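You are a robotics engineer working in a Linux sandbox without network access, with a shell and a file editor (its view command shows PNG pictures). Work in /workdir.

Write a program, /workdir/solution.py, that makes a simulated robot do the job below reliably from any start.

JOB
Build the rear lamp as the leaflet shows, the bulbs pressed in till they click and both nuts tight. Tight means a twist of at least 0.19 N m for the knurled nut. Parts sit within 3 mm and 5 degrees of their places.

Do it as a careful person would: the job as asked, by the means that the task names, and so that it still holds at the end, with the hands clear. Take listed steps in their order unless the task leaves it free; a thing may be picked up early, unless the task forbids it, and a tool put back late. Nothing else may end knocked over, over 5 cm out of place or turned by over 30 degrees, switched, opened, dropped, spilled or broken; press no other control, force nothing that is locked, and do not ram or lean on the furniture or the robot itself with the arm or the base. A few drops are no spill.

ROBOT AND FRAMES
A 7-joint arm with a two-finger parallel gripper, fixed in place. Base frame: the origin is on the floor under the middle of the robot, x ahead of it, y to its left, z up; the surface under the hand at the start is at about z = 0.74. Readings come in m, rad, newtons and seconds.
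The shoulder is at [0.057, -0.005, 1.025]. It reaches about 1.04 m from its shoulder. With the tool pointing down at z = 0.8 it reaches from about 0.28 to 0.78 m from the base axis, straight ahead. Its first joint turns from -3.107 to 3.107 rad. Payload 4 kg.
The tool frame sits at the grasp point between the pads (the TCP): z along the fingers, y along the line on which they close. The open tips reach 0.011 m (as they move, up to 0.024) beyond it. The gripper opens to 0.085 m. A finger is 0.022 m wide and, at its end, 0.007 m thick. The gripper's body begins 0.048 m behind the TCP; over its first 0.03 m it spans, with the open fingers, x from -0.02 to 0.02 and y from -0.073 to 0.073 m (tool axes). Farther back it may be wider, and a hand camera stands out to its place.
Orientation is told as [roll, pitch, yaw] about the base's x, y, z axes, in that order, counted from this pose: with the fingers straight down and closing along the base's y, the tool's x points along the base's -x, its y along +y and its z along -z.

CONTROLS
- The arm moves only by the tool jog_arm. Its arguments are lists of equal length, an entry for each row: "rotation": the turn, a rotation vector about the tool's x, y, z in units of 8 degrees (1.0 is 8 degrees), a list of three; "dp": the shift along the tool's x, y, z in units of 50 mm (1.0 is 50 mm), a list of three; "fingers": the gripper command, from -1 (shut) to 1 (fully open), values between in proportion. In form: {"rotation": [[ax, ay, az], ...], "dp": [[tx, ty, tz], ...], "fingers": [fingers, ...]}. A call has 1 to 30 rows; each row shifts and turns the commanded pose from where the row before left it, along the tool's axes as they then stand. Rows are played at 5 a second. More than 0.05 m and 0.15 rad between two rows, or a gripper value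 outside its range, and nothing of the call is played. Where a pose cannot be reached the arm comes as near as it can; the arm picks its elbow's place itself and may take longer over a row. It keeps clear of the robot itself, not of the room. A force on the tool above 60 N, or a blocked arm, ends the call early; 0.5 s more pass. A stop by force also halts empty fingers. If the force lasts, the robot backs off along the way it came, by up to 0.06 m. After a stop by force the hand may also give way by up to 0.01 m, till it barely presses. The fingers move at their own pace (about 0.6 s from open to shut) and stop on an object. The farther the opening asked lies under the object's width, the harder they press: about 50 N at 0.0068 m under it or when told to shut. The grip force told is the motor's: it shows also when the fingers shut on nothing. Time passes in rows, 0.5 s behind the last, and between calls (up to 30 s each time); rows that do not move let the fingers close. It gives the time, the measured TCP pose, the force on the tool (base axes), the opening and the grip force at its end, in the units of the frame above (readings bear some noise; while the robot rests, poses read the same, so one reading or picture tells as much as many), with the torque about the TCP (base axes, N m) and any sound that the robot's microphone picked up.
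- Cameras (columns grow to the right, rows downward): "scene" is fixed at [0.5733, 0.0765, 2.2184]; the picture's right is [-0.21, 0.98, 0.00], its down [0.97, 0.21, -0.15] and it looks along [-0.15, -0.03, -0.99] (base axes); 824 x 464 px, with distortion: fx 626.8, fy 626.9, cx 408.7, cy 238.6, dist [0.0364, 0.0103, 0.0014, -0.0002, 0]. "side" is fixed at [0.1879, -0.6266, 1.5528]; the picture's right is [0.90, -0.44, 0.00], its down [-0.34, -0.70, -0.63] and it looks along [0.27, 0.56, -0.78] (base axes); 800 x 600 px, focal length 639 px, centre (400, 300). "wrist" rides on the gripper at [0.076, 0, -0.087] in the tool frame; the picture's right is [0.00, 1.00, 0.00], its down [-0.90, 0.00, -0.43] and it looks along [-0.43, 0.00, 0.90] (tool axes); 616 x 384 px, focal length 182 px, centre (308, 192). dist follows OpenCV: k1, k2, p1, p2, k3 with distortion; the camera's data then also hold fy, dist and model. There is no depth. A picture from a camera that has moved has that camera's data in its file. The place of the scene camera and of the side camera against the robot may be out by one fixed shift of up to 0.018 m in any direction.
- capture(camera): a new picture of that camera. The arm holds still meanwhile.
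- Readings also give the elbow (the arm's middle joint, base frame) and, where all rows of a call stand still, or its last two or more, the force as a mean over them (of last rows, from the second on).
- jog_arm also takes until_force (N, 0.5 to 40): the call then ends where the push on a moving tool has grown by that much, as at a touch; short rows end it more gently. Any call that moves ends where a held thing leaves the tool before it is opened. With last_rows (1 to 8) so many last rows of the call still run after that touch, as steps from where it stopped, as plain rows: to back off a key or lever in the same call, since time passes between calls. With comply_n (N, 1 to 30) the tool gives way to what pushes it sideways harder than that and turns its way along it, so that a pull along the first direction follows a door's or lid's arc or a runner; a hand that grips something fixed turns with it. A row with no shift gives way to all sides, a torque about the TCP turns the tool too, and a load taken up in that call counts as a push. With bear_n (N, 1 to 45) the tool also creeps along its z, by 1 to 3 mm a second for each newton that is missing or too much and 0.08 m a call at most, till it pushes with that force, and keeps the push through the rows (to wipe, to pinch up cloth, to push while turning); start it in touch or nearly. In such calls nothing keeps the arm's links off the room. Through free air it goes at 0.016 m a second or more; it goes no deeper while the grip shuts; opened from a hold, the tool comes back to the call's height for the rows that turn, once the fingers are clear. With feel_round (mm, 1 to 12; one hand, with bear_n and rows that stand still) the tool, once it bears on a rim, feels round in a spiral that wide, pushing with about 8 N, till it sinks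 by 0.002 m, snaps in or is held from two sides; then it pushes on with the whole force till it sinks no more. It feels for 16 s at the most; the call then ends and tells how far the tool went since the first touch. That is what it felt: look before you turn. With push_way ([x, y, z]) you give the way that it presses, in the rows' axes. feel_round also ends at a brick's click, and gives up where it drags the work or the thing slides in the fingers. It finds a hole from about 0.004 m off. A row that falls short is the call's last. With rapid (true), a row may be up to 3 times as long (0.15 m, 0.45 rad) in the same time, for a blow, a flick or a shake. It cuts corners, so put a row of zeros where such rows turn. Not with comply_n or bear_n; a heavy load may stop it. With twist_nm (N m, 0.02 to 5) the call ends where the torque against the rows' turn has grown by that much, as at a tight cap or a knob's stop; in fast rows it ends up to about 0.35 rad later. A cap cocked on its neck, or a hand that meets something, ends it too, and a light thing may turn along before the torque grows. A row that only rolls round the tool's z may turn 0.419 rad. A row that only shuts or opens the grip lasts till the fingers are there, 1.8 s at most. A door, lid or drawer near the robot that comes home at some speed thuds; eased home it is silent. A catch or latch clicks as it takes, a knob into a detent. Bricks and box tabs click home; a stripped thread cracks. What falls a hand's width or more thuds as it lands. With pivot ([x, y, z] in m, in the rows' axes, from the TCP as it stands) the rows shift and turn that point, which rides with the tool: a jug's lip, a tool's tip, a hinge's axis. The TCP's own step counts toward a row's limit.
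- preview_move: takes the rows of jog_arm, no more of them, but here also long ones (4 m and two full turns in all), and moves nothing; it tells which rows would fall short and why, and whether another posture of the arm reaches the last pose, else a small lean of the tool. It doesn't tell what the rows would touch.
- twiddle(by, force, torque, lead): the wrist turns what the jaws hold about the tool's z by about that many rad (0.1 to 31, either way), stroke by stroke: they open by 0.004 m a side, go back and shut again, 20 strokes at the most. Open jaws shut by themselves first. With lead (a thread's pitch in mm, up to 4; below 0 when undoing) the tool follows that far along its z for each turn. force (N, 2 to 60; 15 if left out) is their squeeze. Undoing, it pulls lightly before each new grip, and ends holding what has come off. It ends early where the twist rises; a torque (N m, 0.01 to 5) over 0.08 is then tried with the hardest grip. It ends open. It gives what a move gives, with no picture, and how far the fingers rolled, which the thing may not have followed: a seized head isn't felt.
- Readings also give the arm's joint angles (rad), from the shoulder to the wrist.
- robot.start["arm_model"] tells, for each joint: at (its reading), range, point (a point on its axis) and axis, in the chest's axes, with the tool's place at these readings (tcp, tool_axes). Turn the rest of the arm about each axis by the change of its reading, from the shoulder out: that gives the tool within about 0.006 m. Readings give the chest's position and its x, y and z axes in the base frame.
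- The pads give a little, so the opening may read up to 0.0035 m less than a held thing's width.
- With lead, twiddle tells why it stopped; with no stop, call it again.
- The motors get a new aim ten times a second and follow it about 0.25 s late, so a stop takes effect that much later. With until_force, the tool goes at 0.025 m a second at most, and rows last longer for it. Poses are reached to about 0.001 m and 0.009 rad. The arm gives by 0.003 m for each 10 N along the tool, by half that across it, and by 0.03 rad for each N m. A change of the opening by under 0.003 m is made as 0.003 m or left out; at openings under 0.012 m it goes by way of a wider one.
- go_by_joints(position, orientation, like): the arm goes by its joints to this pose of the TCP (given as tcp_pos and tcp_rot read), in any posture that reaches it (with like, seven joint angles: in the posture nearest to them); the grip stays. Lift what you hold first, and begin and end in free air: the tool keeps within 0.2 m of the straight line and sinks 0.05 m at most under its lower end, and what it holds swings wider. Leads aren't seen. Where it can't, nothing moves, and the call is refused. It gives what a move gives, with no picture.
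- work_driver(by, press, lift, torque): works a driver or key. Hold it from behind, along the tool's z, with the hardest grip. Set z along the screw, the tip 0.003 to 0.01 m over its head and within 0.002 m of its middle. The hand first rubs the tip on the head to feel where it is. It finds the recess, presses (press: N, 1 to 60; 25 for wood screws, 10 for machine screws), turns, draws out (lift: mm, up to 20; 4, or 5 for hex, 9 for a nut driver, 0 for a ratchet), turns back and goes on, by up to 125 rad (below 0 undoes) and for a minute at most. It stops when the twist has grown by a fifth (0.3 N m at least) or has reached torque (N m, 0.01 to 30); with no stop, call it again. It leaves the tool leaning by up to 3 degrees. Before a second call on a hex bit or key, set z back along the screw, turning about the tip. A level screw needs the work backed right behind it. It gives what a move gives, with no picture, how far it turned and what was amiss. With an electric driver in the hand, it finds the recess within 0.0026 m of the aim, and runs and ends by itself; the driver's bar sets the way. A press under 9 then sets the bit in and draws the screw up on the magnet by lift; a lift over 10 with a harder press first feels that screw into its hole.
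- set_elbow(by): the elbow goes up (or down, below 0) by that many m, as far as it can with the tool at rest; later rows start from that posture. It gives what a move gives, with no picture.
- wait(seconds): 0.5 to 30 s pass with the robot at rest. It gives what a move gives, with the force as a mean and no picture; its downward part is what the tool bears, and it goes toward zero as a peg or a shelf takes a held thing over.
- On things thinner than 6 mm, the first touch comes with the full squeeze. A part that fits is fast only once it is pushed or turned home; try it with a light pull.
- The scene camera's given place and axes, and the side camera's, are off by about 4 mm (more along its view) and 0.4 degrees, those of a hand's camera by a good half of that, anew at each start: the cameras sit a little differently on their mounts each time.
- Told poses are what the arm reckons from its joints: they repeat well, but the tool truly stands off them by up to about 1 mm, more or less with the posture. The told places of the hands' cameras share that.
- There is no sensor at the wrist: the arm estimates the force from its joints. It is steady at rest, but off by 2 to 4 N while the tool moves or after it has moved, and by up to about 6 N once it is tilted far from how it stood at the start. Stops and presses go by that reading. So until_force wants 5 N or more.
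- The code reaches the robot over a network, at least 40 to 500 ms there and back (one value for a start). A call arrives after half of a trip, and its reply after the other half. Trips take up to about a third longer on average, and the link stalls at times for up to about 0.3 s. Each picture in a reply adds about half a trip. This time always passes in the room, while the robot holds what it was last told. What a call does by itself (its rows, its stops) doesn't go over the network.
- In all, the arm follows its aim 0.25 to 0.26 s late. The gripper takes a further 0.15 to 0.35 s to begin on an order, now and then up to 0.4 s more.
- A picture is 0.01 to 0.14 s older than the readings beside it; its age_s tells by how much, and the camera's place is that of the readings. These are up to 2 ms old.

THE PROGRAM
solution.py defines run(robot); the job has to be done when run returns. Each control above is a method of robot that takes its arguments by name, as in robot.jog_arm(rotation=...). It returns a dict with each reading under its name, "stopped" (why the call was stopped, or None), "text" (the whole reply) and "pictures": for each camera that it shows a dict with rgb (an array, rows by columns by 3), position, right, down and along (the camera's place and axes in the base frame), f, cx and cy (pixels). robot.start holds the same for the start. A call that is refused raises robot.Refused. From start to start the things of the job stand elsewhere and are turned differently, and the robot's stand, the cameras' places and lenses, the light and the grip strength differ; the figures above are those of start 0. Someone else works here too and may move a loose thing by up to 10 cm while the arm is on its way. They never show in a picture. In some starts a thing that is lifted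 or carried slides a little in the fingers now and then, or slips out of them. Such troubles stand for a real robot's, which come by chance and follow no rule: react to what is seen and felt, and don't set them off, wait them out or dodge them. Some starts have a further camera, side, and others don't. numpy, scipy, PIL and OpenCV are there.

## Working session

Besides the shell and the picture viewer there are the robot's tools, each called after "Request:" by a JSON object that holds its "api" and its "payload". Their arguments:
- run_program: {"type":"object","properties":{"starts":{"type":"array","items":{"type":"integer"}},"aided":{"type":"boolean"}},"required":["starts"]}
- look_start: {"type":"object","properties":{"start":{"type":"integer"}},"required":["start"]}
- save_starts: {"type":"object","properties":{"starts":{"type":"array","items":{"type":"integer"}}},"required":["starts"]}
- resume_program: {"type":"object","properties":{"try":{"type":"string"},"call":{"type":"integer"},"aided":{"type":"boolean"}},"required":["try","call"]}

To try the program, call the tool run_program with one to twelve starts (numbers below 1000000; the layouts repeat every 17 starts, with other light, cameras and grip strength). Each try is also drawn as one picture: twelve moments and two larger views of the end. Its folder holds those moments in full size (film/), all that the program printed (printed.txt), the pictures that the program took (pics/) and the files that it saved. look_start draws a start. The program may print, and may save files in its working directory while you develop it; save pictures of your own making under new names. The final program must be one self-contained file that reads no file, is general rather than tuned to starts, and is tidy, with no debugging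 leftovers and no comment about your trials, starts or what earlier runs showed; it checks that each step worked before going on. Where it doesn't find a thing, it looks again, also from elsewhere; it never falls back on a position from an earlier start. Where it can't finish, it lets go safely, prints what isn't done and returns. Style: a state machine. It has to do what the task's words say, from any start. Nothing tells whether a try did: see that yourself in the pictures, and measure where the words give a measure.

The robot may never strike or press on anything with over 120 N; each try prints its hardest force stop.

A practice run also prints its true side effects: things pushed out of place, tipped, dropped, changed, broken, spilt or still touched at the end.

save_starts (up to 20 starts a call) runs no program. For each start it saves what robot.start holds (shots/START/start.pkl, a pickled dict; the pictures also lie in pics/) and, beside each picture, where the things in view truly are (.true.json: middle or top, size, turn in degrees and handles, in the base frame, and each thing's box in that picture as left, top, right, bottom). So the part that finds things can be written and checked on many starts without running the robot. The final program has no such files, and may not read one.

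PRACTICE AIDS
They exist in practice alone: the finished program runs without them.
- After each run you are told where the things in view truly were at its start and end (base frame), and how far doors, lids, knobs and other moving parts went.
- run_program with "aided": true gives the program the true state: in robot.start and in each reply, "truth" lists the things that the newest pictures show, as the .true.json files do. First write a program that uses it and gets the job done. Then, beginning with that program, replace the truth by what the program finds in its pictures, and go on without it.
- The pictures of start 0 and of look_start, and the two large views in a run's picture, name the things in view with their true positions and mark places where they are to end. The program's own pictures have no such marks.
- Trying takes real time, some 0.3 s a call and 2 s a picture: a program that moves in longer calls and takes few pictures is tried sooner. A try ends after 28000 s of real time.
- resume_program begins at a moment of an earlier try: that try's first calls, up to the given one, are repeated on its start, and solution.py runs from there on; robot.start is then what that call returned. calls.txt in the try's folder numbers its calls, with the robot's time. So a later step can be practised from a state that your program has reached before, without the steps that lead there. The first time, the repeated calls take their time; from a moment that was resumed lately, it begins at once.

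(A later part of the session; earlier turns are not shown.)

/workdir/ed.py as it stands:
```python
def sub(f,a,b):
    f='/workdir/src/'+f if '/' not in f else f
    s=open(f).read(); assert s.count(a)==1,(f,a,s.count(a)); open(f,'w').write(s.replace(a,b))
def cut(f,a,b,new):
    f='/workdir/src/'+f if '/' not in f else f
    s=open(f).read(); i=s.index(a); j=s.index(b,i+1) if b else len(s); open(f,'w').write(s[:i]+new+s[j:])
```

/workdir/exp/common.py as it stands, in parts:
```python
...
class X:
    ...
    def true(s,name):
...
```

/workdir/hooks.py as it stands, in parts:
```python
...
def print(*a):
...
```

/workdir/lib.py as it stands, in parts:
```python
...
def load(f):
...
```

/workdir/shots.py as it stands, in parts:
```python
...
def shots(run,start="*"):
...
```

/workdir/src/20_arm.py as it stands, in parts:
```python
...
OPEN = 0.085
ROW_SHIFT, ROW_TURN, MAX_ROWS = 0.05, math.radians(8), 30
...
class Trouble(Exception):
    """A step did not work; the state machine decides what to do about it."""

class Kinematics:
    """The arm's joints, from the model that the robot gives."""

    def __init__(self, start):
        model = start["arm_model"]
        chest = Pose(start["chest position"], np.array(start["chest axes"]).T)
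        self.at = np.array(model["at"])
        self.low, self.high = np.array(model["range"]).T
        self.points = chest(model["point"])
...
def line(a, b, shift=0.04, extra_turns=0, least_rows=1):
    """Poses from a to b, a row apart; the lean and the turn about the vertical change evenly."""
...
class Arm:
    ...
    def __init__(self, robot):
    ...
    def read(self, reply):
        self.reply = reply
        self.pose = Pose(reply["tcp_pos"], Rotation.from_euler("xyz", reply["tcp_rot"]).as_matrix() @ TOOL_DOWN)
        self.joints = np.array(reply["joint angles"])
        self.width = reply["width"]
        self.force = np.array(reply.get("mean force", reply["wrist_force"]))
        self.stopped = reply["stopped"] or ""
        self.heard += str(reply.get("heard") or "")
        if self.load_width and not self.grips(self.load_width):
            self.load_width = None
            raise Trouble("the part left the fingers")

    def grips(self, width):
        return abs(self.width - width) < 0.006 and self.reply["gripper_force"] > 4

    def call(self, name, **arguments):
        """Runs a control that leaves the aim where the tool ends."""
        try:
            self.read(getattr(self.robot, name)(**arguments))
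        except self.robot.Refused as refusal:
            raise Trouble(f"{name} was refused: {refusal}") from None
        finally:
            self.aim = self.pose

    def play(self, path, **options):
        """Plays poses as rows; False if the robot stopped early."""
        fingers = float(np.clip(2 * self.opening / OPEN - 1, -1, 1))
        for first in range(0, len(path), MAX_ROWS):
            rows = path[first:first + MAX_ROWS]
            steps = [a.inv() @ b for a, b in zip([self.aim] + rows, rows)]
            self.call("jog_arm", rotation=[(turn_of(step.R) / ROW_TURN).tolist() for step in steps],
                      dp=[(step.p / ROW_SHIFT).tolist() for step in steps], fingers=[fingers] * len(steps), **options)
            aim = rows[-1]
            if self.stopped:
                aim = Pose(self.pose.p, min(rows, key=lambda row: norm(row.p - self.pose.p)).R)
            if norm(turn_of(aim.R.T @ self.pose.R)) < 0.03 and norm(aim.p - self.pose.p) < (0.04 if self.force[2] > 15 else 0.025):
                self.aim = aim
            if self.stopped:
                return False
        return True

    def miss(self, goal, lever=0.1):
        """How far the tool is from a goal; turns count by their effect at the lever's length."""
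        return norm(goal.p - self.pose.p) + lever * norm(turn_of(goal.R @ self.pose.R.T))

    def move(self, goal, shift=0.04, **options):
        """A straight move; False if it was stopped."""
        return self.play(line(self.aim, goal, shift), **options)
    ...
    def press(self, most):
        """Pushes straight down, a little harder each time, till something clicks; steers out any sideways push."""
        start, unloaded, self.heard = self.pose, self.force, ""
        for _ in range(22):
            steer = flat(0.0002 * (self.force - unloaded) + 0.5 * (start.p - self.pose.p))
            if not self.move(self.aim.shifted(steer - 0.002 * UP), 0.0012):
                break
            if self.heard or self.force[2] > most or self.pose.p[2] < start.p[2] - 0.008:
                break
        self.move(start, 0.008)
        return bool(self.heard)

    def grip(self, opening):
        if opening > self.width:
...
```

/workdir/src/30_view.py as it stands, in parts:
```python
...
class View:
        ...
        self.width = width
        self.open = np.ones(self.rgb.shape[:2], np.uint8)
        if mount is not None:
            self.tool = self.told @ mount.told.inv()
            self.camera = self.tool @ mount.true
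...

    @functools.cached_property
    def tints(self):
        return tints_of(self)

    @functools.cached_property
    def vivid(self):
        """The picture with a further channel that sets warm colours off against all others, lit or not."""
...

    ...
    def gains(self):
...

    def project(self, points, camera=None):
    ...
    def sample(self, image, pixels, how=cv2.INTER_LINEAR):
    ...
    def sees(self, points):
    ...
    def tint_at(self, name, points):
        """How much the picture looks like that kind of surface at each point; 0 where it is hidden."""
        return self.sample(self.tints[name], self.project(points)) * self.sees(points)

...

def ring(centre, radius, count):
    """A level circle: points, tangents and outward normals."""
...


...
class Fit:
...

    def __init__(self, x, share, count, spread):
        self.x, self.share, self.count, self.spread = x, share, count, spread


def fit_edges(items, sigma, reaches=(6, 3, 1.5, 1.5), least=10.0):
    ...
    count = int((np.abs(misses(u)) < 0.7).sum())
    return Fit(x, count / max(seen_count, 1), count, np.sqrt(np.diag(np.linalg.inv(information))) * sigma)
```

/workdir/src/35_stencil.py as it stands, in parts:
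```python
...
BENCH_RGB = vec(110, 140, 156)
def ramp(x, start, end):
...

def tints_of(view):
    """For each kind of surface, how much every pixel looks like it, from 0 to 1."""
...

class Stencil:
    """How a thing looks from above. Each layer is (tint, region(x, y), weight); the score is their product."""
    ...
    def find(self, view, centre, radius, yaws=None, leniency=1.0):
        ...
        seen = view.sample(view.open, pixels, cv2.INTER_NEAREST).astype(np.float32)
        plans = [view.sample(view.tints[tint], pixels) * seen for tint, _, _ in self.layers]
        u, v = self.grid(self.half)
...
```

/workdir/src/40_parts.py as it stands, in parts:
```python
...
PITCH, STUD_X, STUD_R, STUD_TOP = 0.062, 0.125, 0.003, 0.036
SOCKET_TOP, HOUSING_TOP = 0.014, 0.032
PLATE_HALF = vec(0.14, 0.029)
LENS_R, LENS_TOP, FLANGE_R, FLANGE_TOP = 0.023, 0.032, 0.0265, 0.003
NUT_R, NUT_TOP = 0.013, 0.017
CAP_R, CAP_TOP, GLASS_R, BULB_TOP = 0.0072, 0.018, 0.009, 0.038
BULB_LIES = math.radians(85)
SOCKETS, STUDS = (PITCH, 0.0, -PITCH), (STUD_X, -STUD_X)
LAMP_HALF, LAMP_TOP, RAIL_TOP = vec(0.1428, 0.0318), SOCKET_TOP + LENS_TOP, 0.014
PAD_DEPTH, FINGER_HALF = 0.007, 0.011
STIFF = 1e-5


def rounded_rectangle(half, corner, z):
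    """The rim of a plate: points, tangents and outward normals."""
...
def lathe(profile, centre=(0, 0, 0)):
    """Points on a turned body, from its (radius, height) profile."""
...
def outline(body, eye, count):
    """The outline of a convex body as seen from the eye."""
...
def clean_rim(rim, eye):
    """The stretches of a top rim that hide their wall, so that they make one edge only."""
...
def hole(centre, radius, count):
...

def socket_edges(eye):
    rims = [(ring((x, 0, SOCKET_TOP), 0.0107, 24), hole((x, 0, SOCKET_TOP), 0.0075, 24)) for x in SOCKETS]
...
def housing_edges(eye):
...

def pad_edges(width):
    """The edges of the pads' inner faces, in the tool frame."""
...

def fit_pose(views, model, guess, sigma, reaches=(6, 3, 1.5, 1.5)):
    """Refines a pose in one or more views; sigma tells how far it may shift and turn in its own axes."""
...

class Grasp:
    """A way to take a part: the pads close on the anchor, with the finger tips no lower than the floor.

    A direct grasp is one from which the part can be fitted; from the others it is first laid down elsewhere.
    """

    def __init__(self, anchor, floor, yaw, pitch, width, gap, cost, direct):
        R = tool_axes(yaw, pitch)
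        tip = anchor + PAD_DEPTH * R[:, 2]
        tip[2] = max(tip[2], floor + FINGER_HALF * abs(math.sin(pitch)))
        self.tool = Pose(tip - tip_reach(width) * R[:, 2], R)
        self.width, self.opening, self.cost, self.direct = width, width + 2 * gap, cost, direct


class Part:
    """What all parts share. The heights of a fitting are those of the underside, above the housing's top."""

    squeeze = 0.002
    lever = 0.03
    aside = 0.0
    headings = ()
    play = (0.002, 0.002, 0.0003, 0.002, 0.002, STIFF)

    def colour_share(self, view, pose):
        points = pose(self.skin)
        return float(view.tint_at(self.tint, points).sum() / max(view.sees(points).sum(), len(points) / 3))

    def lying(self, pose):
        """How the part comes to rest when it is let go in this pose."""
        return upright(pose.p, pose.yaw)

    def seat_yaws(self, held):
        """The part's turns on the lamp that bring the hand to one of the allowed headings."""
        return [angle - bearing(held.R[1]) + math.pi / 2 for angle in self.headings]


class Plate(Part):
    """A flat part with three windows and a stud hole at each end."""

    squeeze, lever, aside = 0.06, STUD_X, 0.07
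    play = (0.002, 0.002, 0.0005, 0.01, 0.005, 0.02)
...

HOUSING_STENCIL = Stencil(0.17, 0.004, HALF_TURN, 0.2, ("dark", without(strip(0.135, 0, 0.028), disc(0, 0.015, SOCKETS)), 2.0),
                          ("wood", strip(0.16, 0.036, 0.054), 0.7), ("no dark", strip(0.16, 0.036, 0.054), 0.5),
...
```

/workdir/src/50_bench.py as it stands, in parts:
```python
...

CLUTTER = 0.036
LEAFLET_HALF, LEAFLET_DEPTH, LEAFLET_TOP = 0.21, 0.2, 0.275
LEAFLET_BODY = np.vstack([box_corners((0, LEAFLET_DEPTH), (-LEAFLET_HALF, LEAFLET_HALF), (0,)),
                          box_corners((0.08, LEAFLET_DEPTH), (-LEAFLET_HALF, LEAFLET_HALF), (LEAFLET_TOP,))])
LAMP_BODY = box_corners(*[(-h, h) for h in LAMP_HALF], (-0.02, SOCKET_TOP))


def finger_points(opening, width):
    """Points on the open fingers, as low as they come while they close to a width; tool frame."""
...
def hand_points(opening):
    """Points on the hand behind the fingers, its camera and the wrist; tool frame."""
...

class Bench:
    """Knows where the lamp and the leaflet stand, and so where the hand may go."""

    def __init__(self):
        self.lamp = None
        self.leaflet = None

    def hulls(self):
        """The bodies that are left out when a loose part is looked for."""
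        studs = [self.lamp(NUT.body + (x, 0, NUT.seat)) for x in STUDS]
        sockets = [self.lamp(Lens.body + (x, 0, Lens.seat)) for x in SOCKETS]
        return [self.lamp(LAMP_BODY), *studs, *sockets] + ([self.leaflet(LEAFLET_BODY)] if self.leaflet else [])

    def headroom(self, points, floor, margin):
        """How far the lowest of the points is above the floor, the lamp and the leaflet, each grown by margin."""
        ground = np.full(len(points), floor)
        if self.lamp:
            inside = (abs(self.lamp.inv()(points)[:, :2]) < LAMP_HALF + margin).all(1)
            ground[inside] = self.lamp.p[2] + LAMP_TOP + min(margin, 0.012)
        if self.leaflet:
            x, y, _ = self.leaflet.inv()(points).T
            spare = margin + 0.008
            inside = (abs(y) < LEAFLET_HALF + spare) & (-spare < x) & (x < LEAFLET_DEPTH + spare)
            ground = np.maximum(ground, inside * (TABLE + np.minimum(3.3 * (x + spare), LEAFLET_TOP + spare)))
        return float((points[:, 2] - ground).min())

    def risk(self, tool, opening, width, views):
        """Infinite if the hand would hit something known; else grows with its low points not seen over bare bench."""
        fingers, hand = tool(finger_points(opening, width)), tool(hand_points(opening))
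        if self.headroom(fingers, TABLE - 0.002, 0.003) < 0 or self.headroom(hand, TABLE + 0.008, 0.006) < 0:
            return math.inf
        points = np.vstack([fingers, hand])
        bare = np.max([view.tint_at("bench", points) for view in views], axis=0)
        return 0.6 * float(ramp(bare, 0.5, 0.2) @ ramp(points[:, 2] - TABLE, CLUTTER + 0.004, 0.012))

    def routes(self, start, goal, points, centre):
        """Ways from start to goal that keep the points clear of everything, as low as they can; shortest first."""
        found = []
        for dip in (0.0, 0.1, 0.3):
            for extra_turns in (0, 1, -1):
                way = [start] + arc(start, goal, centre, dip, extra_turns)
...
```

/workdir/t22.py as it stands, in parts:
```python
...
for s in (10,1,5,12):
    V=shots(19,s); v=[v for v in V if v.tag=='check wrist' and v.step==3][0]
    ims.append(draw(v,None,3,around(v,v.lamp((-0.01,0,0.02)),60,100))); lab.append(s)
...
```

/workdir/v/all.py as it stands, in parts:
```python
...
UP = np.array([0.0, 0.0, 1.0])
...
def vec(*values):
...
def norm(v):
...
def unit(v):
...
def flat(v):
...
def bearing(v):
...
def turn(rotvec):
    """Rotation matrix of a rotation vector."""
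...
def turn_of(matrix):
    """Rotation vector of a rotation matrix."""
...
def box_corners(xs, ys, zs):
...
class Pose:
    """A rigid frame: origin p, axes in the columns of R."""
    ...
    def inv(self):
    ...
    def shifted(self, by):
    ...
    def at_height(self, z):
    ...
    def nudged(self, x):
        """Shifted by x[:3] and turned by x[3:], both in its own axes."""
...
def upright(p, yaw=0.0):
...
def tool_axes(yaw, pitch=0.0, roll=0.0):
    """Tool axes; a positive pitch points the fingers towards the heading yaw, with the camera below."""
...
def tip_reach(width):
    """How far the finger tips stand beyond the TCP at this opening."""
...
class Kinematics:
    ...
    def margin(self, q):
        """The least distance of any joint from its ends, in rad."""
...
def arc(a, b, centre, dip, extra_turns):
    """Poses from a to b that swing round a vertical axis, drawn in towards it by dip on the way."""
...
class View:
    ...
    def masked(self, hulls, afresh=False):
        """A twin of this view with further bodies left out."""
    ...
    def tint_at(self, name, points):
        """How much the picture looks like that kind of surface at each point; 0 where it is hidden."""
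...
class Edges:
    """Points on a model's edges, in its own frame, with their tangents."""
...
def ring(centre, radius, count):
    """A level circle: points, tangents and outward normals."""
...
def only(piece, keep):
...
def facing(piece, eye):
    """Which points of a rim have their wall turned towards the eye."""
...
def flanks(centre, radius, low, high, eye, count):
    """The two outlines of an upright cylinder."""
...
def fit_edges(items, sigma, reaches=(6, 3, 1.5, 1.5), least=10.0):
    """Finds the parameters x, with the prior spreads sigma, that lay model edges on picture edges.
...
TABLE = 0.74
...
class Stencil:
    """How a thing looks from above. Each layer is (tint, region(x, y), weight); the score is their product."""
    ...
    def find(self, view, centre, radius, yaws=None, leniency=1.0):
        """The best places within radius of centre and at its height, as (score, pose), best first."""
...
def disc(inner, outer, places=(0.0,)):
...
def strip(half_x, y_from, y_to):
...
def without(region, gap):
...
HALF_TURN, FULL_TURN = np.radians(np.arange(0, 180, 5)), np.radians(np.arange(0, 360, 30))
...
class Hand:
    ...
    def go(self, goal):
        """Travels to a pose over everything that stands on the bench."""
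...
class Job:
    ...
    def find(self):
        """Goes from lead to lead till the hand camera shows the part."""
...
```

```bash
cd /workdir; cp -r src v/src_019; python3 - <<'E'
from ed import *
# ---- arm
cut('20_arm.py','        self.heard += str(reply.get("heard") or "")\n','    def miss(self','''        self.heard += str(reply.get("heard") or "")

    def ask(self, name, **arguments):
        try:
            self.read(getattr(self.robot, name)(**arguments))
        except self.robot.Refused as refusal:
            raise Trouble(f"{name} was refused: {refusal}") from None

    def grips(self, width):
        """Whether the fingers press on something of about that width; they get a second to do so."""
        def pressing():
            return abs(self.width - width) < 0.006 and self.reply["gripper_force"] > 4

        if not pressing():
            stopped = self.stopped
            self.ask("wait", seconds=1.0)
            self.stopped = stopped
        return pressing()

    def call(self, name, **arguments):
        """Runs a control that leaves the aim where the tool ends, and watches the load."""
        self.ask(name, **arguments)
        self.aim = self.pose
        if self.load_width and not self.grips(self.load_width):
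            self.load_width = None
            raise Slip("the part left the fingers")

    def jog(self, rows, **options):
        """Plays poses as the rows of one call; returns the number of the row that the tool got to."""
        steps = [a.inv() @ b for a, b in zip([self.aim] + rows, rows)]
        self.call("jog_arm", rotation=[(turn_of(step.R) / ROW_TURN).tolist() for step in steps],
                  dp=[(step.p / ROW_SHIFT).tolist() for step in steps],
                  fingers=[float(np.clip(2 * self.opening / OPEN - 1, -1, 1))] * len(steps), **options)
        reached = int(np.argmin([self.miss(row) for row in rows])) if self.stopped else len(rows) - 1
        aim = Pose(self.pose.p, rows[reached].R) if self.stopped else rows[reached]
        if norm(turn_of(aim.R.T @ self.pose.R)) < 0.03 and norm(aim.p - self.pose.p) < (0.04 if self.force[2] > 15 else 0.025):
            self.aim = aim
        return reached

    def play(self, path, **options):
        """Plays a path, also on past a jolt of the load in the fingers; False if the robot stopped early."""
        jolts = 0
        while path:
            path = path[self.jog(path[:MAX_ROWS], **options) + 1:]
            if "left the tool" in self.stopped and jolts < 3:
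                jolts += 1
                path = line(self.aim, path[0]) + path[1:] if path else path
            elif self.stopped:
                return False
        return True

''')
sub('20_arm.py','''class Kinematics:''','''class Slip(Trouble):
    """The carried part has fallen."""


class Kinematics:''')
sub('20_arm.py','''        start, unloaded, self.heard = self.pose, self.force, ""
        for _ in range(22):
''','''        start, unloaded = self.pose, self.force
        for _ in range(24):
            if self.heard or self.force[2] > most or self.pose.p[2] < start.p[2] - 0.008:
                break
''')
sub('20_arm.py','''                break
            if self.heard or self.force[2] > most or self.pose.p[2] < start.p[2] - 0.008:
                break
        self.move(start, 0.008)
        return bool(self.heard)
''','''                break
        self.move(start, 0.008)
''')
# ---- view
cut('30_view.py','    @functools.cached_property\n    def tints','    @functools.cached_property\n    def vivid','''    @functools.cached_property
    def soft(self):
        """The picture, smoothed and with its colour cast taken out."""
        return cv2.GaussianBlur(self.rgb, (0, 0), 0.6) * self.gains

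''')
sub('30_view.py','''        return self.sample(self.tints[name], self.project(points)) * self.sees(points)''','''        return tint_of(name, self.sample(self.soft, self.project(points))) * self.sees(points)''')
sub('30_view.py','''    def __init__(self, x, share, count, spread):
        self.x, self.share, self.count, self.spread = x, share, count, spread''','''    def __init__(self, x, share, count):
        self.x, self.share, self.count = x, share, count''')
sub('30_view.py''',''', count, np.sqrt(np.diag(np.linalg.inv(information))) * sigma)''',''', count)''')
# ---- stencil
cut('35_stencil.py','def tints_of(view):','class Stencil:','''def tint_of(name, colours):
    """How much each colour looks like that kind of surface, from 0 to 1."""
    if name.startswith("no "):
        return 1 - tint_of(name[3:], colours)
    r, g, b = np.moveaxis(colours, -1, 0)
    total = r + g + b + 30
    warm, leafy, light = (r - b) / total, (2 * g - r - b) / total, (r + g + b) / float(BENCH_RGB.sum())
    plain = [(abs(leafy - 0.02), 0.13, 0.07)]
    grey = plain + [(warm, -0.08, -0.045), (warm, 0.13, 0.07)]
    ramps = {"bench": plain + [(warm, -0.045, -0.075)],
             "grey": grey,
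             "dark": grey + [(light, 1.15, 0.75)],
             "pale": grey + [(light, 0.75, 1.15)],
             "white": grey + [(light, 1.0, 1.4)],
             "green": [(leafy, 0.1, 0.17), (warm, 0.06, 0.0)],
             "amber": [(warm, 0.24, 0.34), (leafy, -0.3, -0.15), (light, 0.45, 0.7)],
             "red": [(leafy, -0.15, -0.3)],
             "wood": [(warm, 0.04, 0.12), (leafy, -0.25, -0.12)],
             "brass": [(warm, 0.0, 0.14), (leafy, 0.02, 0.08)]}
    return math.prod(ramp(*limits) for limits in ramps[name])


''')
sub('35_stencil.py','''view.sample(view.tints[tint], pixels) * seen''','''view.sample(tint_of(tint, view.soft), pixels) * seen''')
E
sed -n '/def play/,/def miss/p' src/20_arm.py | head -5; python3 -c "import sys; print(sys.version)"
```

```text
    def play(self, path, **options):
        """Plays a path, also on past a jolt of the load in the fingers; False if the robot stopped early."""
        jolts = 0
        while path:
            path = path[self.jog(path[:MAX_ROWS], **options) + 1:]
3.13.15 (main, Aug  5 2026, 12:25:43) [GCC 15.3.0]
```

```bash
cd /workdir; python3 - <<'E'
from ed import *
f='40_parts.py'
sub(f,'''STIFF = 1e-5
''','''STIFF = 1e-5
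JIG_BOARD = box_corners((-0.1594, 0.1594), (-0.0515, 0.0515), (-HOUSING_TOP, -0.0215))
''')
cut(f,'def socket_edges(eye):','def pad_edges','''def housing_edges(eye, covered=0.0):
    """What shows of the housing while the plates on it reach up to that height."""
    pieces = [flanks((x, 0, 0), STUD_R, covered + 0.004, STUD_TOP - 0.003, eye, 8) for x in STUDS]
    pieces = [only(piece, np.full(16, norm(flat(eye) - (x, 0, 0)) > 0.3 * eye[2])) for piece, x in zip(pieces, STUDS)]
    if covered <= SOCKET_TOP:
        pieces += [hole((x, 0, SOCKET_TOP), 0.0075, 24) for x in SOCKETS]
    if covered < SOCKET_TOP:
        pieces += [clean_rim(ring((x, 0, SOCKET_TOP), 0.0107, 24), eye) for x in SOCKETS]
    if covered == 0:
        pieces.append(clean_rim(rounded_rectangle(LAMP_HALF, 0.0144, 0.0), eye))
    return Edges(*pieces)


def jig_edges(eye):
    return Edges(outline(JIG_BOARD, eye, 160), vivid=True)


''')
cut(f,'def fit_pose(views','class Grasp:','''def fit_pose(sights, guess, sigma, reaches=(6, 3, 1.5, 1.5)):
    """Refines a pose from (view, model) pairs; sigma tells how far it may shift and turn in its own axes."""
    fit = fit_edges([(view, model, lambda x: (guess.nudged(x), None)) for view, model in sights], sigma, reaches)
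    return guess.nudged(fit.x), fit


def calibrate(views, mount, housing):
    """Finds the hand camera's true seat and the housing together, from the housing, its jig and the open fingers."""
    def seat(x):
        return Pose(mount.true.p + x[:3], turn(x[3:6]) @ mount.true.R)

    def housing_at(x):
        return housing.nudged(vec(*x[6:9], 0, 0, x[9]))

    def items_of(view):
        def on_housing(x):
            return housing_at(x), view.tool @ seat(x)

        return [(view, housing_edges, on_housing), (view.masked([housing(LAMP_BODY)]), jig_edges, on_housing),
                (view.masked([], afresh=True), lambda eye: pad_edges(view.width), lambda x: (view.tool, view.tool @ seat(x)))]

    fit = fit_edges([item for view in views for item in items_of(view)],
                    [0.004] * 3 + [0.007] * 3 + [0.006, 0.006, 0.0002, 0.04], (8, 6, 4, 2, 1.5, 1.5))
    return seat(fit.x), housing_at(fit.x), fit


''')
sub(f,'''JIG_BOARD = ''','''LAMP_BODY = box_corners(*[(-h, h) for h in LAMP_HALF], (-0.02, SOCKET_TOP))
JIG_BOARD = ''')
cut(f,'class Grasp:','HOUSING_STENCIL =','''class Grasp:
    """A way to take a part: the pads close on the anchor, with the finger tips no lower than the floor.

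    A direct grasp is one from which the part can be fitted; from the others it is first laid down elsewhere.
    One of no width is a hook: the closed fingers go into a window of the part, to draw it nearer.
    """

    def __init__(self, anchor, floor, yaw, pitch, width, gap, cost, direct):
        R = tool_axes(yaw, pitch)
        tip = anchor + PAD_DEPTH * R[:, 2]
        tip[2] = max(tip[2], floor + FINGER_HALF * abs(math.sin(pitch)))
        self.tool = Pose(tip - tip_reach(width) * R[:, 2], R)
        self.width, self.opening, self.cost, self.direct = width, width + 2 * gap, cost, direct


def attitudes(middle, tilts, yaws=FULL_TURN):
    """Poses with the part's point at that height in the origin, and its axis tilted every way."""
    return [Pose(R=turn(UP * yaw) @ turn([0, tilt, 0])) @ Pose(UP * -middle)
            for tilt in tilts for yaw in (yaws if 0 < tilt < math.pi else [0.0])]


class Part:
    """What all parts share. The heights of a fitting are those of the underside, above the housing's top:

    it is lined up at entry, lowered towards aim, let go if it got as deep as enough, and ends at seat.
    """

    squeeze = 0.002
    lever = 0.03
    aside = 0.0
    nudge = 0.0008
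    headings = ()
    swivels = (0.0,)
    foot = np.zeros((1, 3))
    play = (0.002, 0.002, 0.0003, 0.002, 0.002, STIFF)
    tumble = (0.005, 0.005, 0.005, 0.3, 0.3, STIFF)

    def colour_share(self, view, pose):
        points = pose(self.skin)
        return float(view.tint_at(self.tint, points).sum() / max(view.sees(points).sum(), len(points) / 3))

    def lowest(self, pose):
        return pose(self.body)[:, 2].min()

    def lying(self, pose):
        """How the part comes to rest when it is let go in this pose."""
        return upright(flat(pose.p) + UP * TABLE, pose.yaw)

    def righting(self, pose, across):
        """The turn about the line between the pads that is made before the part is laid down."""
        return np.eye(3)

    def seat_yaws(self, held):
        """The part's turns on the lamp that bring the hand to one of the allowed headings."""
        return [angle - bearing(held.R[1]) + math.pi / 2 for angle in self.headings]


class Plate(Part):
    """A flat part with three windows and a stud hole at each end."""

    squeeze, lever, aside = 0.06, STUD_X, 0.07
    swivels = (0.0, 0.12, -0.12, 0.25, -0.25)
    foot = box_corners(STUDS, (0,), (0,))
    play = (0.002, 0.002, 0.0005, 0.01, 0.005, 0.02)
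    tumble = (0.006, 0.006, 0.006, 0.2, 0.08, 0.05)
    skin = box_corners((-0.135, -0.113, -0.095, -0.031, 0.031, 0.095, 0.113, 0.135), (-0.02, 0.02), (0.004,))
    attitudes = [Pose(R=turn([roll, pitch, 0])) for roll in (0, 0.35, -0.35) for pitch in (0, 0.12, -0.12, 0.24, -0.24)]

    def __init__(self, name, tint, thickness, window, seat, entry, enough, dip, collar=0.0):
        self.name, self.tint, self.thickness, self.window, self.collar = name, tint, thickness, window, collar
        self.seat, self.entry, self.aim, self.enough, self.dip = seat, entry, seat - 0.003, enough, dip
        self.body = box_corners(np.linspace(-1, 1, 9) * PLATE_HALF[0], PLATE_HALF[1] * vec(-1, 1), (0, thickness + collar))
        self.plan_height = RAIL_TOP + thickness
        face, windows = without(strip(0.135, 0, 0.026), disc(0, window + 0.003, SOCKETS)), disc(window - 0.012, window - 0.003, SOCKETS)
        self.stencil = Stencil(0.15, 0.004, HALF_TURN, 0.4, (tint, face, 1.5), ("no " + tint, windows, 0.7),
                               ("bench", strip(0.13, 0.034, 0.044), 0.5))
        shade = "dark" if tint == "grey" else tint
        self.blob = Stencil(0.15, 0.004, HALF_TURN, 0.2, (shade, face, 1.5), ("no " + shade, windows, 0.3),
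                            ("no " + shade, strip(0.13, 0.034, 0.044), 0.5))

    def edges(self, eye):
        top = self.thickness
        pieces = [clean_rim(rounded_rectangle(PLATE_HALF, 0.0123, top), eye)]
        pieces += [ring((x, 0, top), 0.0033, 12) for x in STUDS]
        pieces += [clean_rim(hole((x, 0, top + self.collar), self.window, 36), eye) for x in SOCKETS]
        return Edges(*pieces)

    def guesses(self, spot):
        level = [(spot.at_height(TABLE + z), [0.005, 0.005, 0.0005, 0.002, 0.002, 0.05], 1.0) for z in (RAIL_TOP, 0.0)]
        leaning = [(spot.at_height(TABLE + 0.01).nudged(vec(0, 0, 0, roll, 0, 0)), [0.005, 0.005, 0.005, 0.12, 0.06, 0.05], 0.9)
                   for roll in (0.0, 0.3, -0.3)]
        return level + leaning

    def grasps(self, pose):
        roll = abs(pose.R[2, 1])
        width, sag = 2 * PLATE_HALF[1] * math.sqrt(1 - roll ** 2) + self.thickness * roll, PLATE_HALF[1] * roll
        found = []
        for side in (1, -1):
            yaw = bearing(-side * pose.R[:, 0])
            for x, cost in ((0.031, 0.0), (0.0, 0.2), (0.06, 0.4), (-0.031, 0.5), (-0.07, 1.0), (0.08, 1.0)):
                anchor = pose((side * x, 0, 0)) - UP * sag
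                found += [Grasp(anchor, max(TABLE + 0.001, anchor[2] - self.dip), yaw, pitch, width, gap,
                                cost + 2 * abs(pitch) + tightness, roll < 0.06 and abs(x) < 0.065)
                          for pitch in (0.0, -0.2, 0.2, -0.4, 0.4, -0.7) for gap, tightness in ((0.01, 0), (0.005, 0.3), (0.0025, 0.6))]
            if self.window > 0.02:
                found += [Grasp(pose((x, 0, 0)), TABLE + 0.001, yaw + math.pi / 2, pitch, PITCH - 2 * self.window + 0.004, 0.014,
                                2 + abs(pitch) + 10 * roll, False) for x in (-PITCH / 2, PITCH / 2) for pitch in (0.0, -0.4, -0.7, -0.85)]
        if self.window > 0.015:
            found += [Grasp(pose((0, 0, self.thickness)), TABLE + 0.003, bearing(-pose.p), -pitch, 0.0, 0.0, pitch - 2, False)
                      for pitch in (0.0, 0.3, 0.5, 0.65, 0.8, 0.95)]
        return found

    def seat_yaws(self, held):
        return [0.0, math.pi]


class Turned(Part):
    """A round part that stands on its underside and is taken by its waist."""

    def guesses(self, spot):
        step = self.radius / 3.3
        return [(spot.at_height(TABLE).shifted(by), [step, step, 0.0003, 0.002, 0.002, STIFF], 1.0)
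                for by in box_corners((0, -step, step), (0, -step, step), (0,))]

    def grasps(self, pose):
        axis = pose.R[:, 2]
        yaws = FULL_TURN if abs(axis[2]) > 0.98 else bearing(axis) + FULL_TURN[::6]
        return [Grasp(pose((0, 0, self.waist)), self.lowest(pose) + self.clearance, yaw, pitch, 2 * self.radius, self.gap,
                      2 * abs(pitch), axis[2] > 0.995 and abs(pitch) <= self.steepest)
                for yaw in yaws for pitch in (0.0, -0.2, 0.2, -0.4, 0.4, -0.6, 0.6, -0.8, -1.0)]

    def righting(self, pose, across):
        return max((turn(across * angle) for angle in np.linspace(-1.6, 1.6, 65)), key=lambda R: (R @ pose.R)[2, 2])


class Lens(Turned):
    radius, waist, clearance, gap, steepest = LENS_R, 0.019, 0.008, 0.012, 0.4
    dome = lathe([(LENS_R, FLANGE_TOP), (LENS_R, LENS_TOP - 0.002), (LENS_R - 0.0017, LENS_TOP - 0.0003)])
    body = np.vstack([dome, lathe([(FLANGE_R, 0), (FLANGE_R, FLANGE_TOP)])])[::4]
    skin = lathe([(0.017, 0.008), (0.017, 0.026)])[::6]
    attitudes = attitudes(LENS_TOP / 2, (0, 0.45, 0.95, 1.5, math.pi))
    plan_height = 0.025
    seat = SOCKET_TOP
    entry, aim, enough = seat + 0.01, seat - 0.003, seat + 0.003
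    headings = (0.0, math.pi)

    def __init__(self, colour):
        self.name = colour + " lens"
        self.tint, shade = ("grey", "pale") if colour == "white" else (colour, colour)
        self.stencil = Stencil(0.05, 0.002, [0.0], 0.45, (colour, disc(0, 0.021), 2.0), ("no " + shade, disc(0.036, 0.048), 2.0))
        self.blob = Stencil(0.05, 0.002, [0.0], 0.2, (shade, disc(0, 0.019), 2.0), ("no " + colour, disc(0.032, 0.044), 1.0))

    def edges(self, eye):
        dome = outline(self.dome, eye, 64)
        top, flange = ring((0, 0, LENS_TOP - 0.001), LENS_R - 0.0004, 48), ring((0, 0, FLANGE_TOP), FLANGE_R, 48)
        if eye[2] < 0:
            return Edges(only(dome, dome[0][:, 2] > 0.012 - 0.02 * unit(eye)[2]), ring((0, 0, 0), FLANGE_R, 64))
        return Edges(only(dome, dome[0][:, 2] > 0.012), only(top, facing(top, eye)), only(flange, facing(flange, eye)))


class Nut(Turned):
    name, tint, squeeze = "nut", "grey", 0.003
    radius, waist, clearance, gap, steepest = NUT_R, 0.013, 0.004, 0.009, 0.0
    wheel = lathe([(NUT_R, NUT_COLLAR), (NUT_R, NUT_TOP - 0.0005)])
    body = np.vstack([wheel, lathe([(COLLAR_R, 0)])])[::4]
    skin = ring((0, 0, NUT_TOP - 0.003), 0.008, 12)[0]
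    attitudes = attitudes(0.011, (0, 0.45, 0.95, 1.57, 2.6, math.pi))
    plan_height = 0.014
    seat = 0.023
    entry, aim, enough = STUD_TOP + 0.003, STUD_TOP - 0.012, STUD_TOP - 0.004
    headings = FULL_TURN
    stencil = Stencil(0.03, 0.0015, [0.0], 0.45, ("grey", disc(0.004, 0.012), 1.5), ("no wood", disc(0, 0.018), 2.0),
                      ("no grey", disc(0.02, 0.029), 2.0), ("bench", disc(0.02, 0.029), 0.5))
    blob = Stencil(0.03, 0.0015, [0.0], 0.15, ("pale", disc(0, 0.011), 1.0), ("no pale", disc(0.018, 0.026), 1.0))

    def edges(self, eye):
        rise = unit(eye - UP * NUT_TOP / 2)[2]
        top = [ring((0, 0, NUT_TOP - 0.0005), NUT_R - 0.0001, 40), ring((0, 0, NUT_TOP), STUD_R, 20)]
        if rise > 0.6:
            return Edges(*top)
        under = [ring((0, 0, 0), COLLAR_R, 24), ring((0, 0, 0), STUD_R, 12)]
        return Edges(outline(self.wheel, eye, 48), *(top if rise > 0.2 else under if rise < -0.2 else []))


class Bulb(Part):
    name, tint, nudge = "bulb", "brass", 0.0013
    cap = lathe([(CAP_R - 0.0015, 0), (CAP_R, 0.0018), (CAP_R, CAP_TOP)])
    glass = lathe([(CAP_R, CAP_TOP), (GLASS_R, CAP_TOP + 0.004), (GLASS_R, BULB_TOP - 0.004), (0.006, BULB_TOP)])
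    body = np.vstack([cap, glass])[::6]
    skin = box_corners((-0.003, 0.003), (-0.003, 0.003), (0.004, 0.009, 0.014))
    attitudes = attitudes(CAP_TOP / 2, (0.9, 1.48, 1.95))
    plan_height = 0.009
    play = (0.0005, 0.002, 0.003, 0.1, 0.02, STIFF)
    seat = 0.0
    entry, aim, enough = SOCKET_TOP + 0.003, SOCKET_TOP - 0.009, SOCKET_TOP - 0.006
    headings = [side * angle for side in (1, -1) for angle in (0.7, 1.0, 1.3, 1.84, 2.14, 2.44)]
    stencil = Stencil(0.025, 0.0015, [0.0], 0.3, ("brass", disc(0, 0.007), 1.0),
                      ("no wood", disc(0.014, 0.024), 1.5), ("bench", disc(0.014, 0.024), 0.5))
    blob = Stencil(0.025, 0.0015, [0.0], 0.15, ("brass", disc(0, 0.007), 1.0), ("no brass", disc(0.014, 0.022), 1.0))

    def edges(self, eye):
        cap, glass = outline(self.cap, eye, 56), outline(self.glass, eye, 24)
        neck = ring((0, 0, CAP_TOP), CAP_R, 24)
        return Edges(only(cap, cap[0][:, 2] < CAP_TOP - 0.001), only(neck, facing(neck, eye)),
                     only(glass, glass[0][:, 2] > CAP_TOP + 0.003), vivid=True)

    def guesses(self, spot):
        return [(spot.at_height(TABLE + 0.0077) @ attitude, [0.0005, 0.003, 0.003, 0.3, 0.03, STIFF], 1.0)
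                for attitude in attitudes(CAP_TOP / 2, (BULB_LIES,))]

    def lying(self, pose):
        return upright(flat(pose.p) + UP * (TABLE + 0.007), bearing(pose.R[:, 2])) @ Pose(R=turn([0, BULB_LIES, 0]))

    def grasps(self, pose):
        along, floor = bearing(pose.R[:, 2]), self.lowest(pose) + 0.002
        slope = float(np.clip(math.acos(pose.R[2, 2]) - BULB_LIES, -0.75, 0.25))
        found = [Grasp(pose((0, 0, 0.027)), floor + 0.001, along, -math.pi / 4 - slope, 2 * GLASS_R, gap, cost, True)
                 for gap, cost in ((0.01, 0.0), (0.005, 0.3))]
        for flip in (0.0, math.pi):
            for pitch in (0.0, -0.4, 0.4, -0.7, -0.9):
                for skew in (0.0, 0.4, -0.4):
                    cost = abs(pitch) + 2 * abs(skew)
                    found.append(Grasp(pose((0, 0, 0.024)), floor, along + flip + skew, pitch, 2 * GLASS_R, 0.007 + 0.02 * abs(skew), cost, False))
                found.append(Grasp(pose((0, 0, BULB_TOP / 2)), floor, along + flip + math.pi / 2, pitch, BULB_TOP, 0.008, 1 + abs(pitch), False))
        return found


GASKET = Plate("gasket", "green", 0.004, 0.0118, seat=0.0, entry=STUD_TOP + 0.003, enough=0.008, dip=0.003)
REFLECTOR = Plate("reflector", "pale", 0.010, 0.0175, seat=0.004, entry=STUD_TOP + 0.003, enough=0.01, dip=0.001, collar=0.006)
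BEZEL = Plate("bezel", "grey", 0.006, 0.0238, seat=SOCKET_TOP + FLANGE_TOP, entry=LAMP_TOP + 0.003, enough=0.025, dip=0.002)
PLATES, NUT, BULB = (GASKET, REFLECTOR, BEZEL), Nut(), Bulb()
STEPS = ([(GASKET, 0.0), (REFLECTOR, 0.0)] + [(BULB, x) for x in SOCKETS]
         + [(Lens(colour), x) for colour, x in zip(("amber", "red", "white"), SOCKETS)]
         + [(BEZEL, 0.0)] + [(NUT, x) for x in STUDS])

''')
sub(f,'NUT_R, NUT_TOP = 0.013, 0.017','NUT_R, NUT_TOP, COLLAR_R, NUT_COLLAR = 0.013, 0.017, 0.008, 0.005')

f='50_bench.py'
sub(f,'''LAMP_BODY = box_corners(*[(-h, h) for h in LAMP_HALF], (-0.02, SOCKET_TOP))
''','')
cut(f,'class Bench:',None,'''class Bench:
    """Knows where the lamp and the leaflet stand and what is on the lamp, and so where the hand may go."""

    def __init__(self):
        self.lamp = None
        self.leaflet = None
        self.fitted = []
        self.plates = []

    @property
    def covered(self):
        """How high the plates on the housing reach."""
        return max([0.0] + [part.seat + part.thickness for part, _ in self.fitted if part in PLATES])

    def standing(self):
        """The bodies of the bulbs, lenses and nuts on the lamp."""
        return [self.lamp(part.body + (x, 0, part.seat)) for part, x in self.fitted if part not in PLATES]

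    def hulls(self):
        """The bodies that are left out when a loose part is looked for."""
        studs = [self.lamp(NUT.body + (x, 0, NUT.seat)) for x in STUDS]
        sockets = [self.lamp(Lens.body + (x, 0, Lens.seat)) for x in SOCKETS]
        return [self.lamp(LAMP_BODY), *studs, *sockets] + ([self.leaflet(LEAFLET_BODY)] if self.leaflet else [])

    def solids(self):
        """The lamp as boxes along its axis: (x, half length, half width, top)."""
        boxes = [(0.0, *LAMP_HALF, self.covered)] + [(x, STUD_R, STUD_R, STUD_TOP) for x in STUDS]
        boxes += [(x, 0.011, 0.011, SOCKET_TOP) for x in SOCKETS]
        for part, x in self.fitted:
            half, _, top = part.body.max(0)
            boxes += [] if part in PLATES else [(x, 0.9 * half, 0.9 * half, part.seat + top)]
        return np.array(boxes)

    def headroom(self, points, floor, margin):
        """How far the lowest of the points is above the floor, the lamp and the leaflet, each grown by margin."""
        ground = np.full(len(points), floor)
        if self.lamp:
            x, y, _ = self.lamp.inv()(points).T[:, :, None]
            at, half_x, half_y, top = self.solids().T
            if margin > 0.01:
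                at, (half_x, half_y), top = 0.0, LAMP_HALF, LAMP_TOP
            inside = (abs(x - at) < half_x + margin) & (abs(y) < half_y + margin)
            ground = np.maximum(ground, (inside * (self.lamp.p[2] + top + min(margin, 0.012))).max(1))
        if self.leaflet:
            x, y, _ = self.leaflet.inv()(points).T
            spare = margin + 0.008
            inside = (abs(y) < LEAFLET_HALF + spare) & (-spare < x) & (x < LEAFLET_DEPTH + spare)
            ground = np.maximum(ground, inside * (TABLE + np.minimum(3.3 * (x + spare), LEAFLET_TOP + spare)))
        return float((points[:, 2] - ground).min())

    def risk(self, tool, opening, width, views):
        """Infinite if the hand would hit something fixed; else grows with its low points not seen over bare bench."""
        fingers, hand = tool(finger_points(opening, width)), tool(hand_points(opening))
        if self.headroom(fingers, TABLE - 0.002, 0.0) < 0 or self.headroom(hand, TABLE + 0.008, 0.005) < 0:
            return math.inf
        points = np.vstack([fingers, hand])
        bare = np.max([view.tint_at("bench", points) for view in views], axis=0)
        blocked = 0.6 * ramp(bare, 0.5, 0.2) * ramp(points[:, 2] - TABLE, CLUTTER + 0.004, 0.012)
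        for plate in self.plates:
            local = plate.inv()(points)
            blocked += ramp((PLATE_HALF - abs(local[:, :2])).min(1), 0.0, 0.003) * (local[:, 2] < 0.012)
        return float(blocked.sum())

    def overhang(self, path):
        """How many poses of a path lie out beyond the bench's front edge."""
        return sum(self.lamp.inv()(pose.p)[1] > FRONT_EDGE for pose in path)

    def routes(self, start, goal, points, centre):
        """Ways from start to goal that keep the points clear of everything, as low as they can; shortest first."""
        found = []
        for dip in (0.0, 0.1, 0.3):
            for extra_turns in (0, 1, -1):
                way = [start] + arc(start, goal, centre, dip, extra_turns)
                needs = vec(*(pose.p[2] - min(0, self.headroom(pose(points), TABLE + CLUTTER + 0.012, 0.02)) for pose in way))
                apart = np.maximum(abs(np.subtract.outer(range(len(way)), range(len(way)))) - 1, 0)
                way = [pose.at_height(z) for pose, z in zip(way, (needs - 0.03 * apart).max(1))]
                found.append(line(start, way[0]) + way[1:] + line(way[-1], goal))
        return sorted(found, key=len)

    def lamp_in(self, view):
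        """The lamp as this picture shows it, which takes out what the arm's posture adds to the error."""
        view = view.masked(self.standing())
        sights = [(view, lambda eye: housing_edges(eye, self.covered)),
                  (view.masked([self.lamp(LAMP_BODY), *(self.lamp(part.body + UP * part.seat) for part, _ in self.fitted if part in PLATES)]), jig_edges)]
        seen, fit = fit_pose(sights, self.lamp, [0.0007, 0.0007, 0.0002, STIFF, STIFF, 0.002], (3, 1.5, 1.5))
        return seen if fit.share > 0.5 and fit.count > 25 else self.lamp


def fit_held(view, part, held):
    """Finds a part anew in the hand: its pose there (None if it does not show), and whether it has slid or swivelled."""
    across = view.tool.R[:, 1]
    ahead = unit(np.cross(across, UP))
    pads = Pose(view.tool(UP * (tip_reach(view.width) - PAD_DEPTH)), np.array([ahead, across, np.cross(ahead, across)]).T)
    between = pads.inv() @ view.tool @ held

    def fit_from(start, sigma, reaches):
        fit = fit_edges([(view, part.edges, lambda x: (pads.nudged(start + x) @ between, None))], sigma, reaches)
        return view.tool.inv() @ pads.nudged(start + fit.x) @ between, fit

    firm = fit_from(np.zeros(6), (0.0006, 0.0002, 0.001, 0.01, 0.005, 0.005), (3, 1.5, 1.5))
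    loose = max((fit_from(vec(0, 0, -down, 0, swivel, 0), (0.001, 0.0003, 0.003, 0.02, 0.06, 0.01), (5, 3, 1.5, 1.5))
                 for down in (0.002, 0.007, 0.012, 0.017) for swivel in part.swivels), key=lambda entry: entry[1].count)
    slid = loose[1].count > 1.12 * firm[1].count + 4
    pose, fit = loose if slid else firm
    return (pose, slid) if fit.share > 0.45 else (None, False)


def looks_right(view, part, pose, fit, least=0.55):
    return fit.share > least and fit.count > 36 * least and part.colour_share(view, pose) > 0.8 * least


def seen_again(view, part, pose, least=0.38):
    """The part's pose refined in a new picture; None if it is not there."""
    pose, fit = fit_pose([(view, part.edges)], pose, part.play, (4, 3, 1.5, 1.5))
    return pose if looks_right(view, part, pose, fit, least) else None


def locate(view, part, near, radius=0.13):
    """The pose of such a part as it lies ready near a point, from a close picture; None if there is none."""
    found = []
    for score, spot in part.stencil.find(view, flat(near) + UP * (TABLE + part.plan_height), radius, leniency=0.4):
        fits = [(*fit_pose([(view, part.edges)], guess, sigma), trust) for guess, sigma, trust in part.guesses(spot)]
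        pose, fit, _ = max(fits, key=lambda entry: entry[1].count * entry[2])
        if looks_right(view, part, pose, fit):
            found.append((fit.share + score - norm(flat(pose.p - near)), pose))
    return max(found, key=lambda entry: entry[0])[1] if found else None


def locate_fallen(views, part, near, radius=0.13):
    """The pose of such a part in any attitude, also on top of other things, from two close pictures."""
    spots = [(score * min(part.colour_share(view, spot @ part.attitudes[0]) for view in views), spot)
             for height in np.arange(0.008, 0.085, 0.007) for score, spot in part.blob.find(views[0], flat(near) + UP * (TABLE + height), radius)]
    guesses = [spot @ attitude for _, spot in sorted(spots, key=lambda entry: -entry[0])[:6] for attitude in part.attitudes]
    sights = [(view, part.edges) for view in views]
    rough = sorted((fit_pose(sights, guess, part.tumble, (6, 3, 1.5)) for guess in guesses), key=lambda entry: -entry[1].count)
    fits = [fit_pose(sights, pose, part.tumble, (3, 2, 1.5, 1.5)) for pose, _ in rough[:8]]
    fits = [(fit.count * fit.share, pose) for pose, fit in fits
            if all(looks_right(view, part, pose, fit, 0.5) for view in views) and part.lowest(pose) > TABLE - 0.004]
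    return max(fits, key=lambda entry: entry[0])[1] if fits else None


''')
sub(f,'CLUTTER = 0.036\n','CLUTTER = 0.036\nFRONT_EDGE = 0.17\n')
E
cat > t23.py <<'E'
from shots import *
import re
tot=[]
for s in (1,2,3,5,7,8,9,10,11,12):
    V=shots(19,s); B=Bench(); out=[]
    for v in V:
        if v.tag in('bring wrist','check wrist'):
            B.lamp=v.lamp; B.fitted=STEPS[:v.step+(v.tag[0]=='c')]
            w=v.masked([(v.tool@v.held)(v.part.body)]) if v.tag[0]=='b' else v
            if v.tag[0]=='b' and V[V.index(v)-1].tag[0]=='b': continue
            w=w.masked(B.standing()); wj=w.masked([B.lamp(LAMP_BODY)]+[B.lamp(p.body+UP*p.seat) for p,_ in B.fitted if p in PLATES])
            sg=[0.0007,0.0007,0.0002,STIFF,STIFF,0.002]; r=[]
            for sights in ([(w,lambda e:housing_edges(e,B.covered))],[(wj,jig_edges)],[(w,lambda e:housing_edges(e,B.covered)),(wj,jig_edges)]):
                P,f=fit_pose(sights,B.lamp,sg,(3,1.5,1.5)); r.append('%5.1f %5.1f %4.1f %3d %.2f'%(*(f.x[[0,1,5]]*1000),f.count,f.share))
            if s in (2,9,12) and v.tag[0]=='b': print(s,v.step,v.tag[0],' | '.join(r))
E
python3 t23.py
```

```text
2 0 b  -0.1   0.2 -0.1 101 0.94 |  -0.5   0.2 -0.2  19 1.00 |  -0.2   0.2 -0.4 119 0.95
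2 1 b  -0.3   0.2 -0.2  63 0.90 |  -0.6   0.2 -0.2  17 1.00 |  -0.4   0.2 -0.4  80 0.92
2 2 b   0.6   0.9  0.2  89 0.86 |   1.1   0.6  1.0  80 0.95 |   1.0   0.7  1.5 167 0.89
2 3 b  -0.0   0.6 -0.3  58 0.72 |   0.2   1.0  0.6  50 0.98 |  -0.1   1.0  0.4 114 0.87
2 4 b  -1.0   0.6  0.5  44 0.79 |  -1.5   0.7 -1.1  76 0.90 |  -1.4   0.8 -1.2 128 0.91
2 5 b   0.0   0.0  0.0   0 0.00 |  -0.0  -0.2 -0.1  75 1.00 |  -0.0  -0.2 -0.1  75 1.00
2 6 b  -0.0  -0.0 -0.0   4 0.67 |  -0.0   0.0  0.0  73 1.00 |  -0.0   0.0 -0.1  77 0.97
2 7 b   0.0   0.0  0.0   0 0.00 |  -0.7  -0.1  0.1  80 1.00 |  -0.7  -0.1  0.1  80 1.00
2 8 b  -0.7  -0.0  0.0  12 0.75 |  -1.2   0.0  0.2  32 0.97 |  -1.2   0.1  0.0  43 0.88
2 9 b   0.0   0.2  0.2  16 1.00 |  -0.5   0.3  0.2  66 1.00 |  -0.5   0.3  0.2  82 1.00
2 10 b   0.0   0.1 -0.1  16 1.00 |   0.2   0.2  0.0  75 0.99 |   0.2   0.2  0.1  92 1.00
9 0 b   0.1   0.2 -0.2 106 0.93 |  -0.4   0.1 -0.1  18 0.95 |  -0.1   0.3 -0.6 120 0.90
9 0 b   0.2   0.2 -0.2 110 0.98 |  -0.2   0.2 -0.1  18 0.95 |   0.0   0.3 -0.5 127 0.97
9 1 b   0.2  -0.0  0.1  70 1.00 |  -0.0   0.1 -0.1  15 0.94 |   0.1   0.0 -0.1  85 0.99
9 2 b  -0.4  -0.5 -0.1  75 0.95 |  -0.0   0.3  0.1  31 0.82 |  -0.2  -0.2  1.0  90 0.76
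9 3 b   0.3  -0.4  0.5  63 0.79 |   0.0  -0.1 -0.6  41 0.85 |   0.3  -0.3 -0.5 105 0.82
9 4 b   0.3  -0.5  0.4  36 0.90 |   0.1  -0.5 -0.4  35 0.95 |   0.3  -0.6 -0.2  72 0.94
9 5 b   0.0   0.0  0.0   0 0.00 |   0.5   0.1 -0.3  85 1.00 |   0.5   0.1 -0.3  85 1.00
9 6 b   0.0   0.0  0.0   0 0.00 |   0.1   0.1 -0.1  77 1.00 |   0.1   0.1 -0.1  77 1.00
9 7 b   0.0   0.0  0.0   0 0.00 |   0.0   0.1 -0.0  74 1.00 |   0.0   0.1 -0.0  74 1.00
9 8 b  -0.2   0.0 -0.0  10 0.62 |  -0.0   0.1 -0.1  17 0.94 |  -0.0   0.1 -0.1  28 0.82
9 8 b  -0.1  -0.0  0.0  10 0.62 |   0.2   0.1 -0.1  18 1.00 |   0.2   0.1 -0.2  29 0.85
9 9 b   0.1   0.2  0.2  16 1.00 |  -0.1   0.4 -0.1  39 0.97 |  -0.1   0.5 -0.1  55 0.98
9 10 b   0.0  -0.0  0.0  15 0.94 |   0.1  -0.1  0.1  74 1.00 |   0.1  -0.1  0.1  90 1.00
12 0 b   0.5  -0.1 -0.1  94 0.86 |   0.1   0.1 -0.1  18 1.00 |   0.4  -0.0 -0.4 109 0.86
12 1 b  -0.1  -0.3 -0.0  66 0.94 |   0.3  -0.1 -0.0  17 1.00 |  -0.0  -0.3  0.1  83 0.95
12 2 b  -0.6  -0.3  0.5  64 0.83 |  -0.1   0.4  0.7  34 0.92 |  -0.2   0.3  1.2  80 0.70
12 2 b  -0.4  -0.0  0.3  62 0.81 |  -0.1   0.5  0.6  33 0.89 |  -0.2   0.3  1.1  86 0.75
12 3 b  -0.7  -0.1  0.3  53 0.70 |  -0.0   0.4  0.7  43 0.91 |  -0.6   0.2  1.5  92 0.74
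12 3 b  -0.5   0.1  0.2  53 0.67 |  -0.1   0.7  0.9  44 0.92 |  -0.1   0.6  1.0  86 0.68
12 4 b  -0.0  -0.4  0.4  26 0.65 |   0.1  -0.0 -0.6  31 0.84 |   0.0  -0.1 -0.4  57 0.74
12 5 b   0.0   0.0  0.0   0 0.00 |   0.2  -0.0 -0.4  82 0.99 |   0.2  -0.0 -0.4  82 0.99
12 6 b   0.0   0.0  0.0   0 0.00 |   0.0  -0.0  0.1  72 0.99 |   0.0  -0.0  0.1  72 0.99
12 6 b   0.0   0.0  0.0   0 0.00 |   0.0   0.1 -0.0  71 0.99 |   0.0   0.1 -0.0  71 0.99
```

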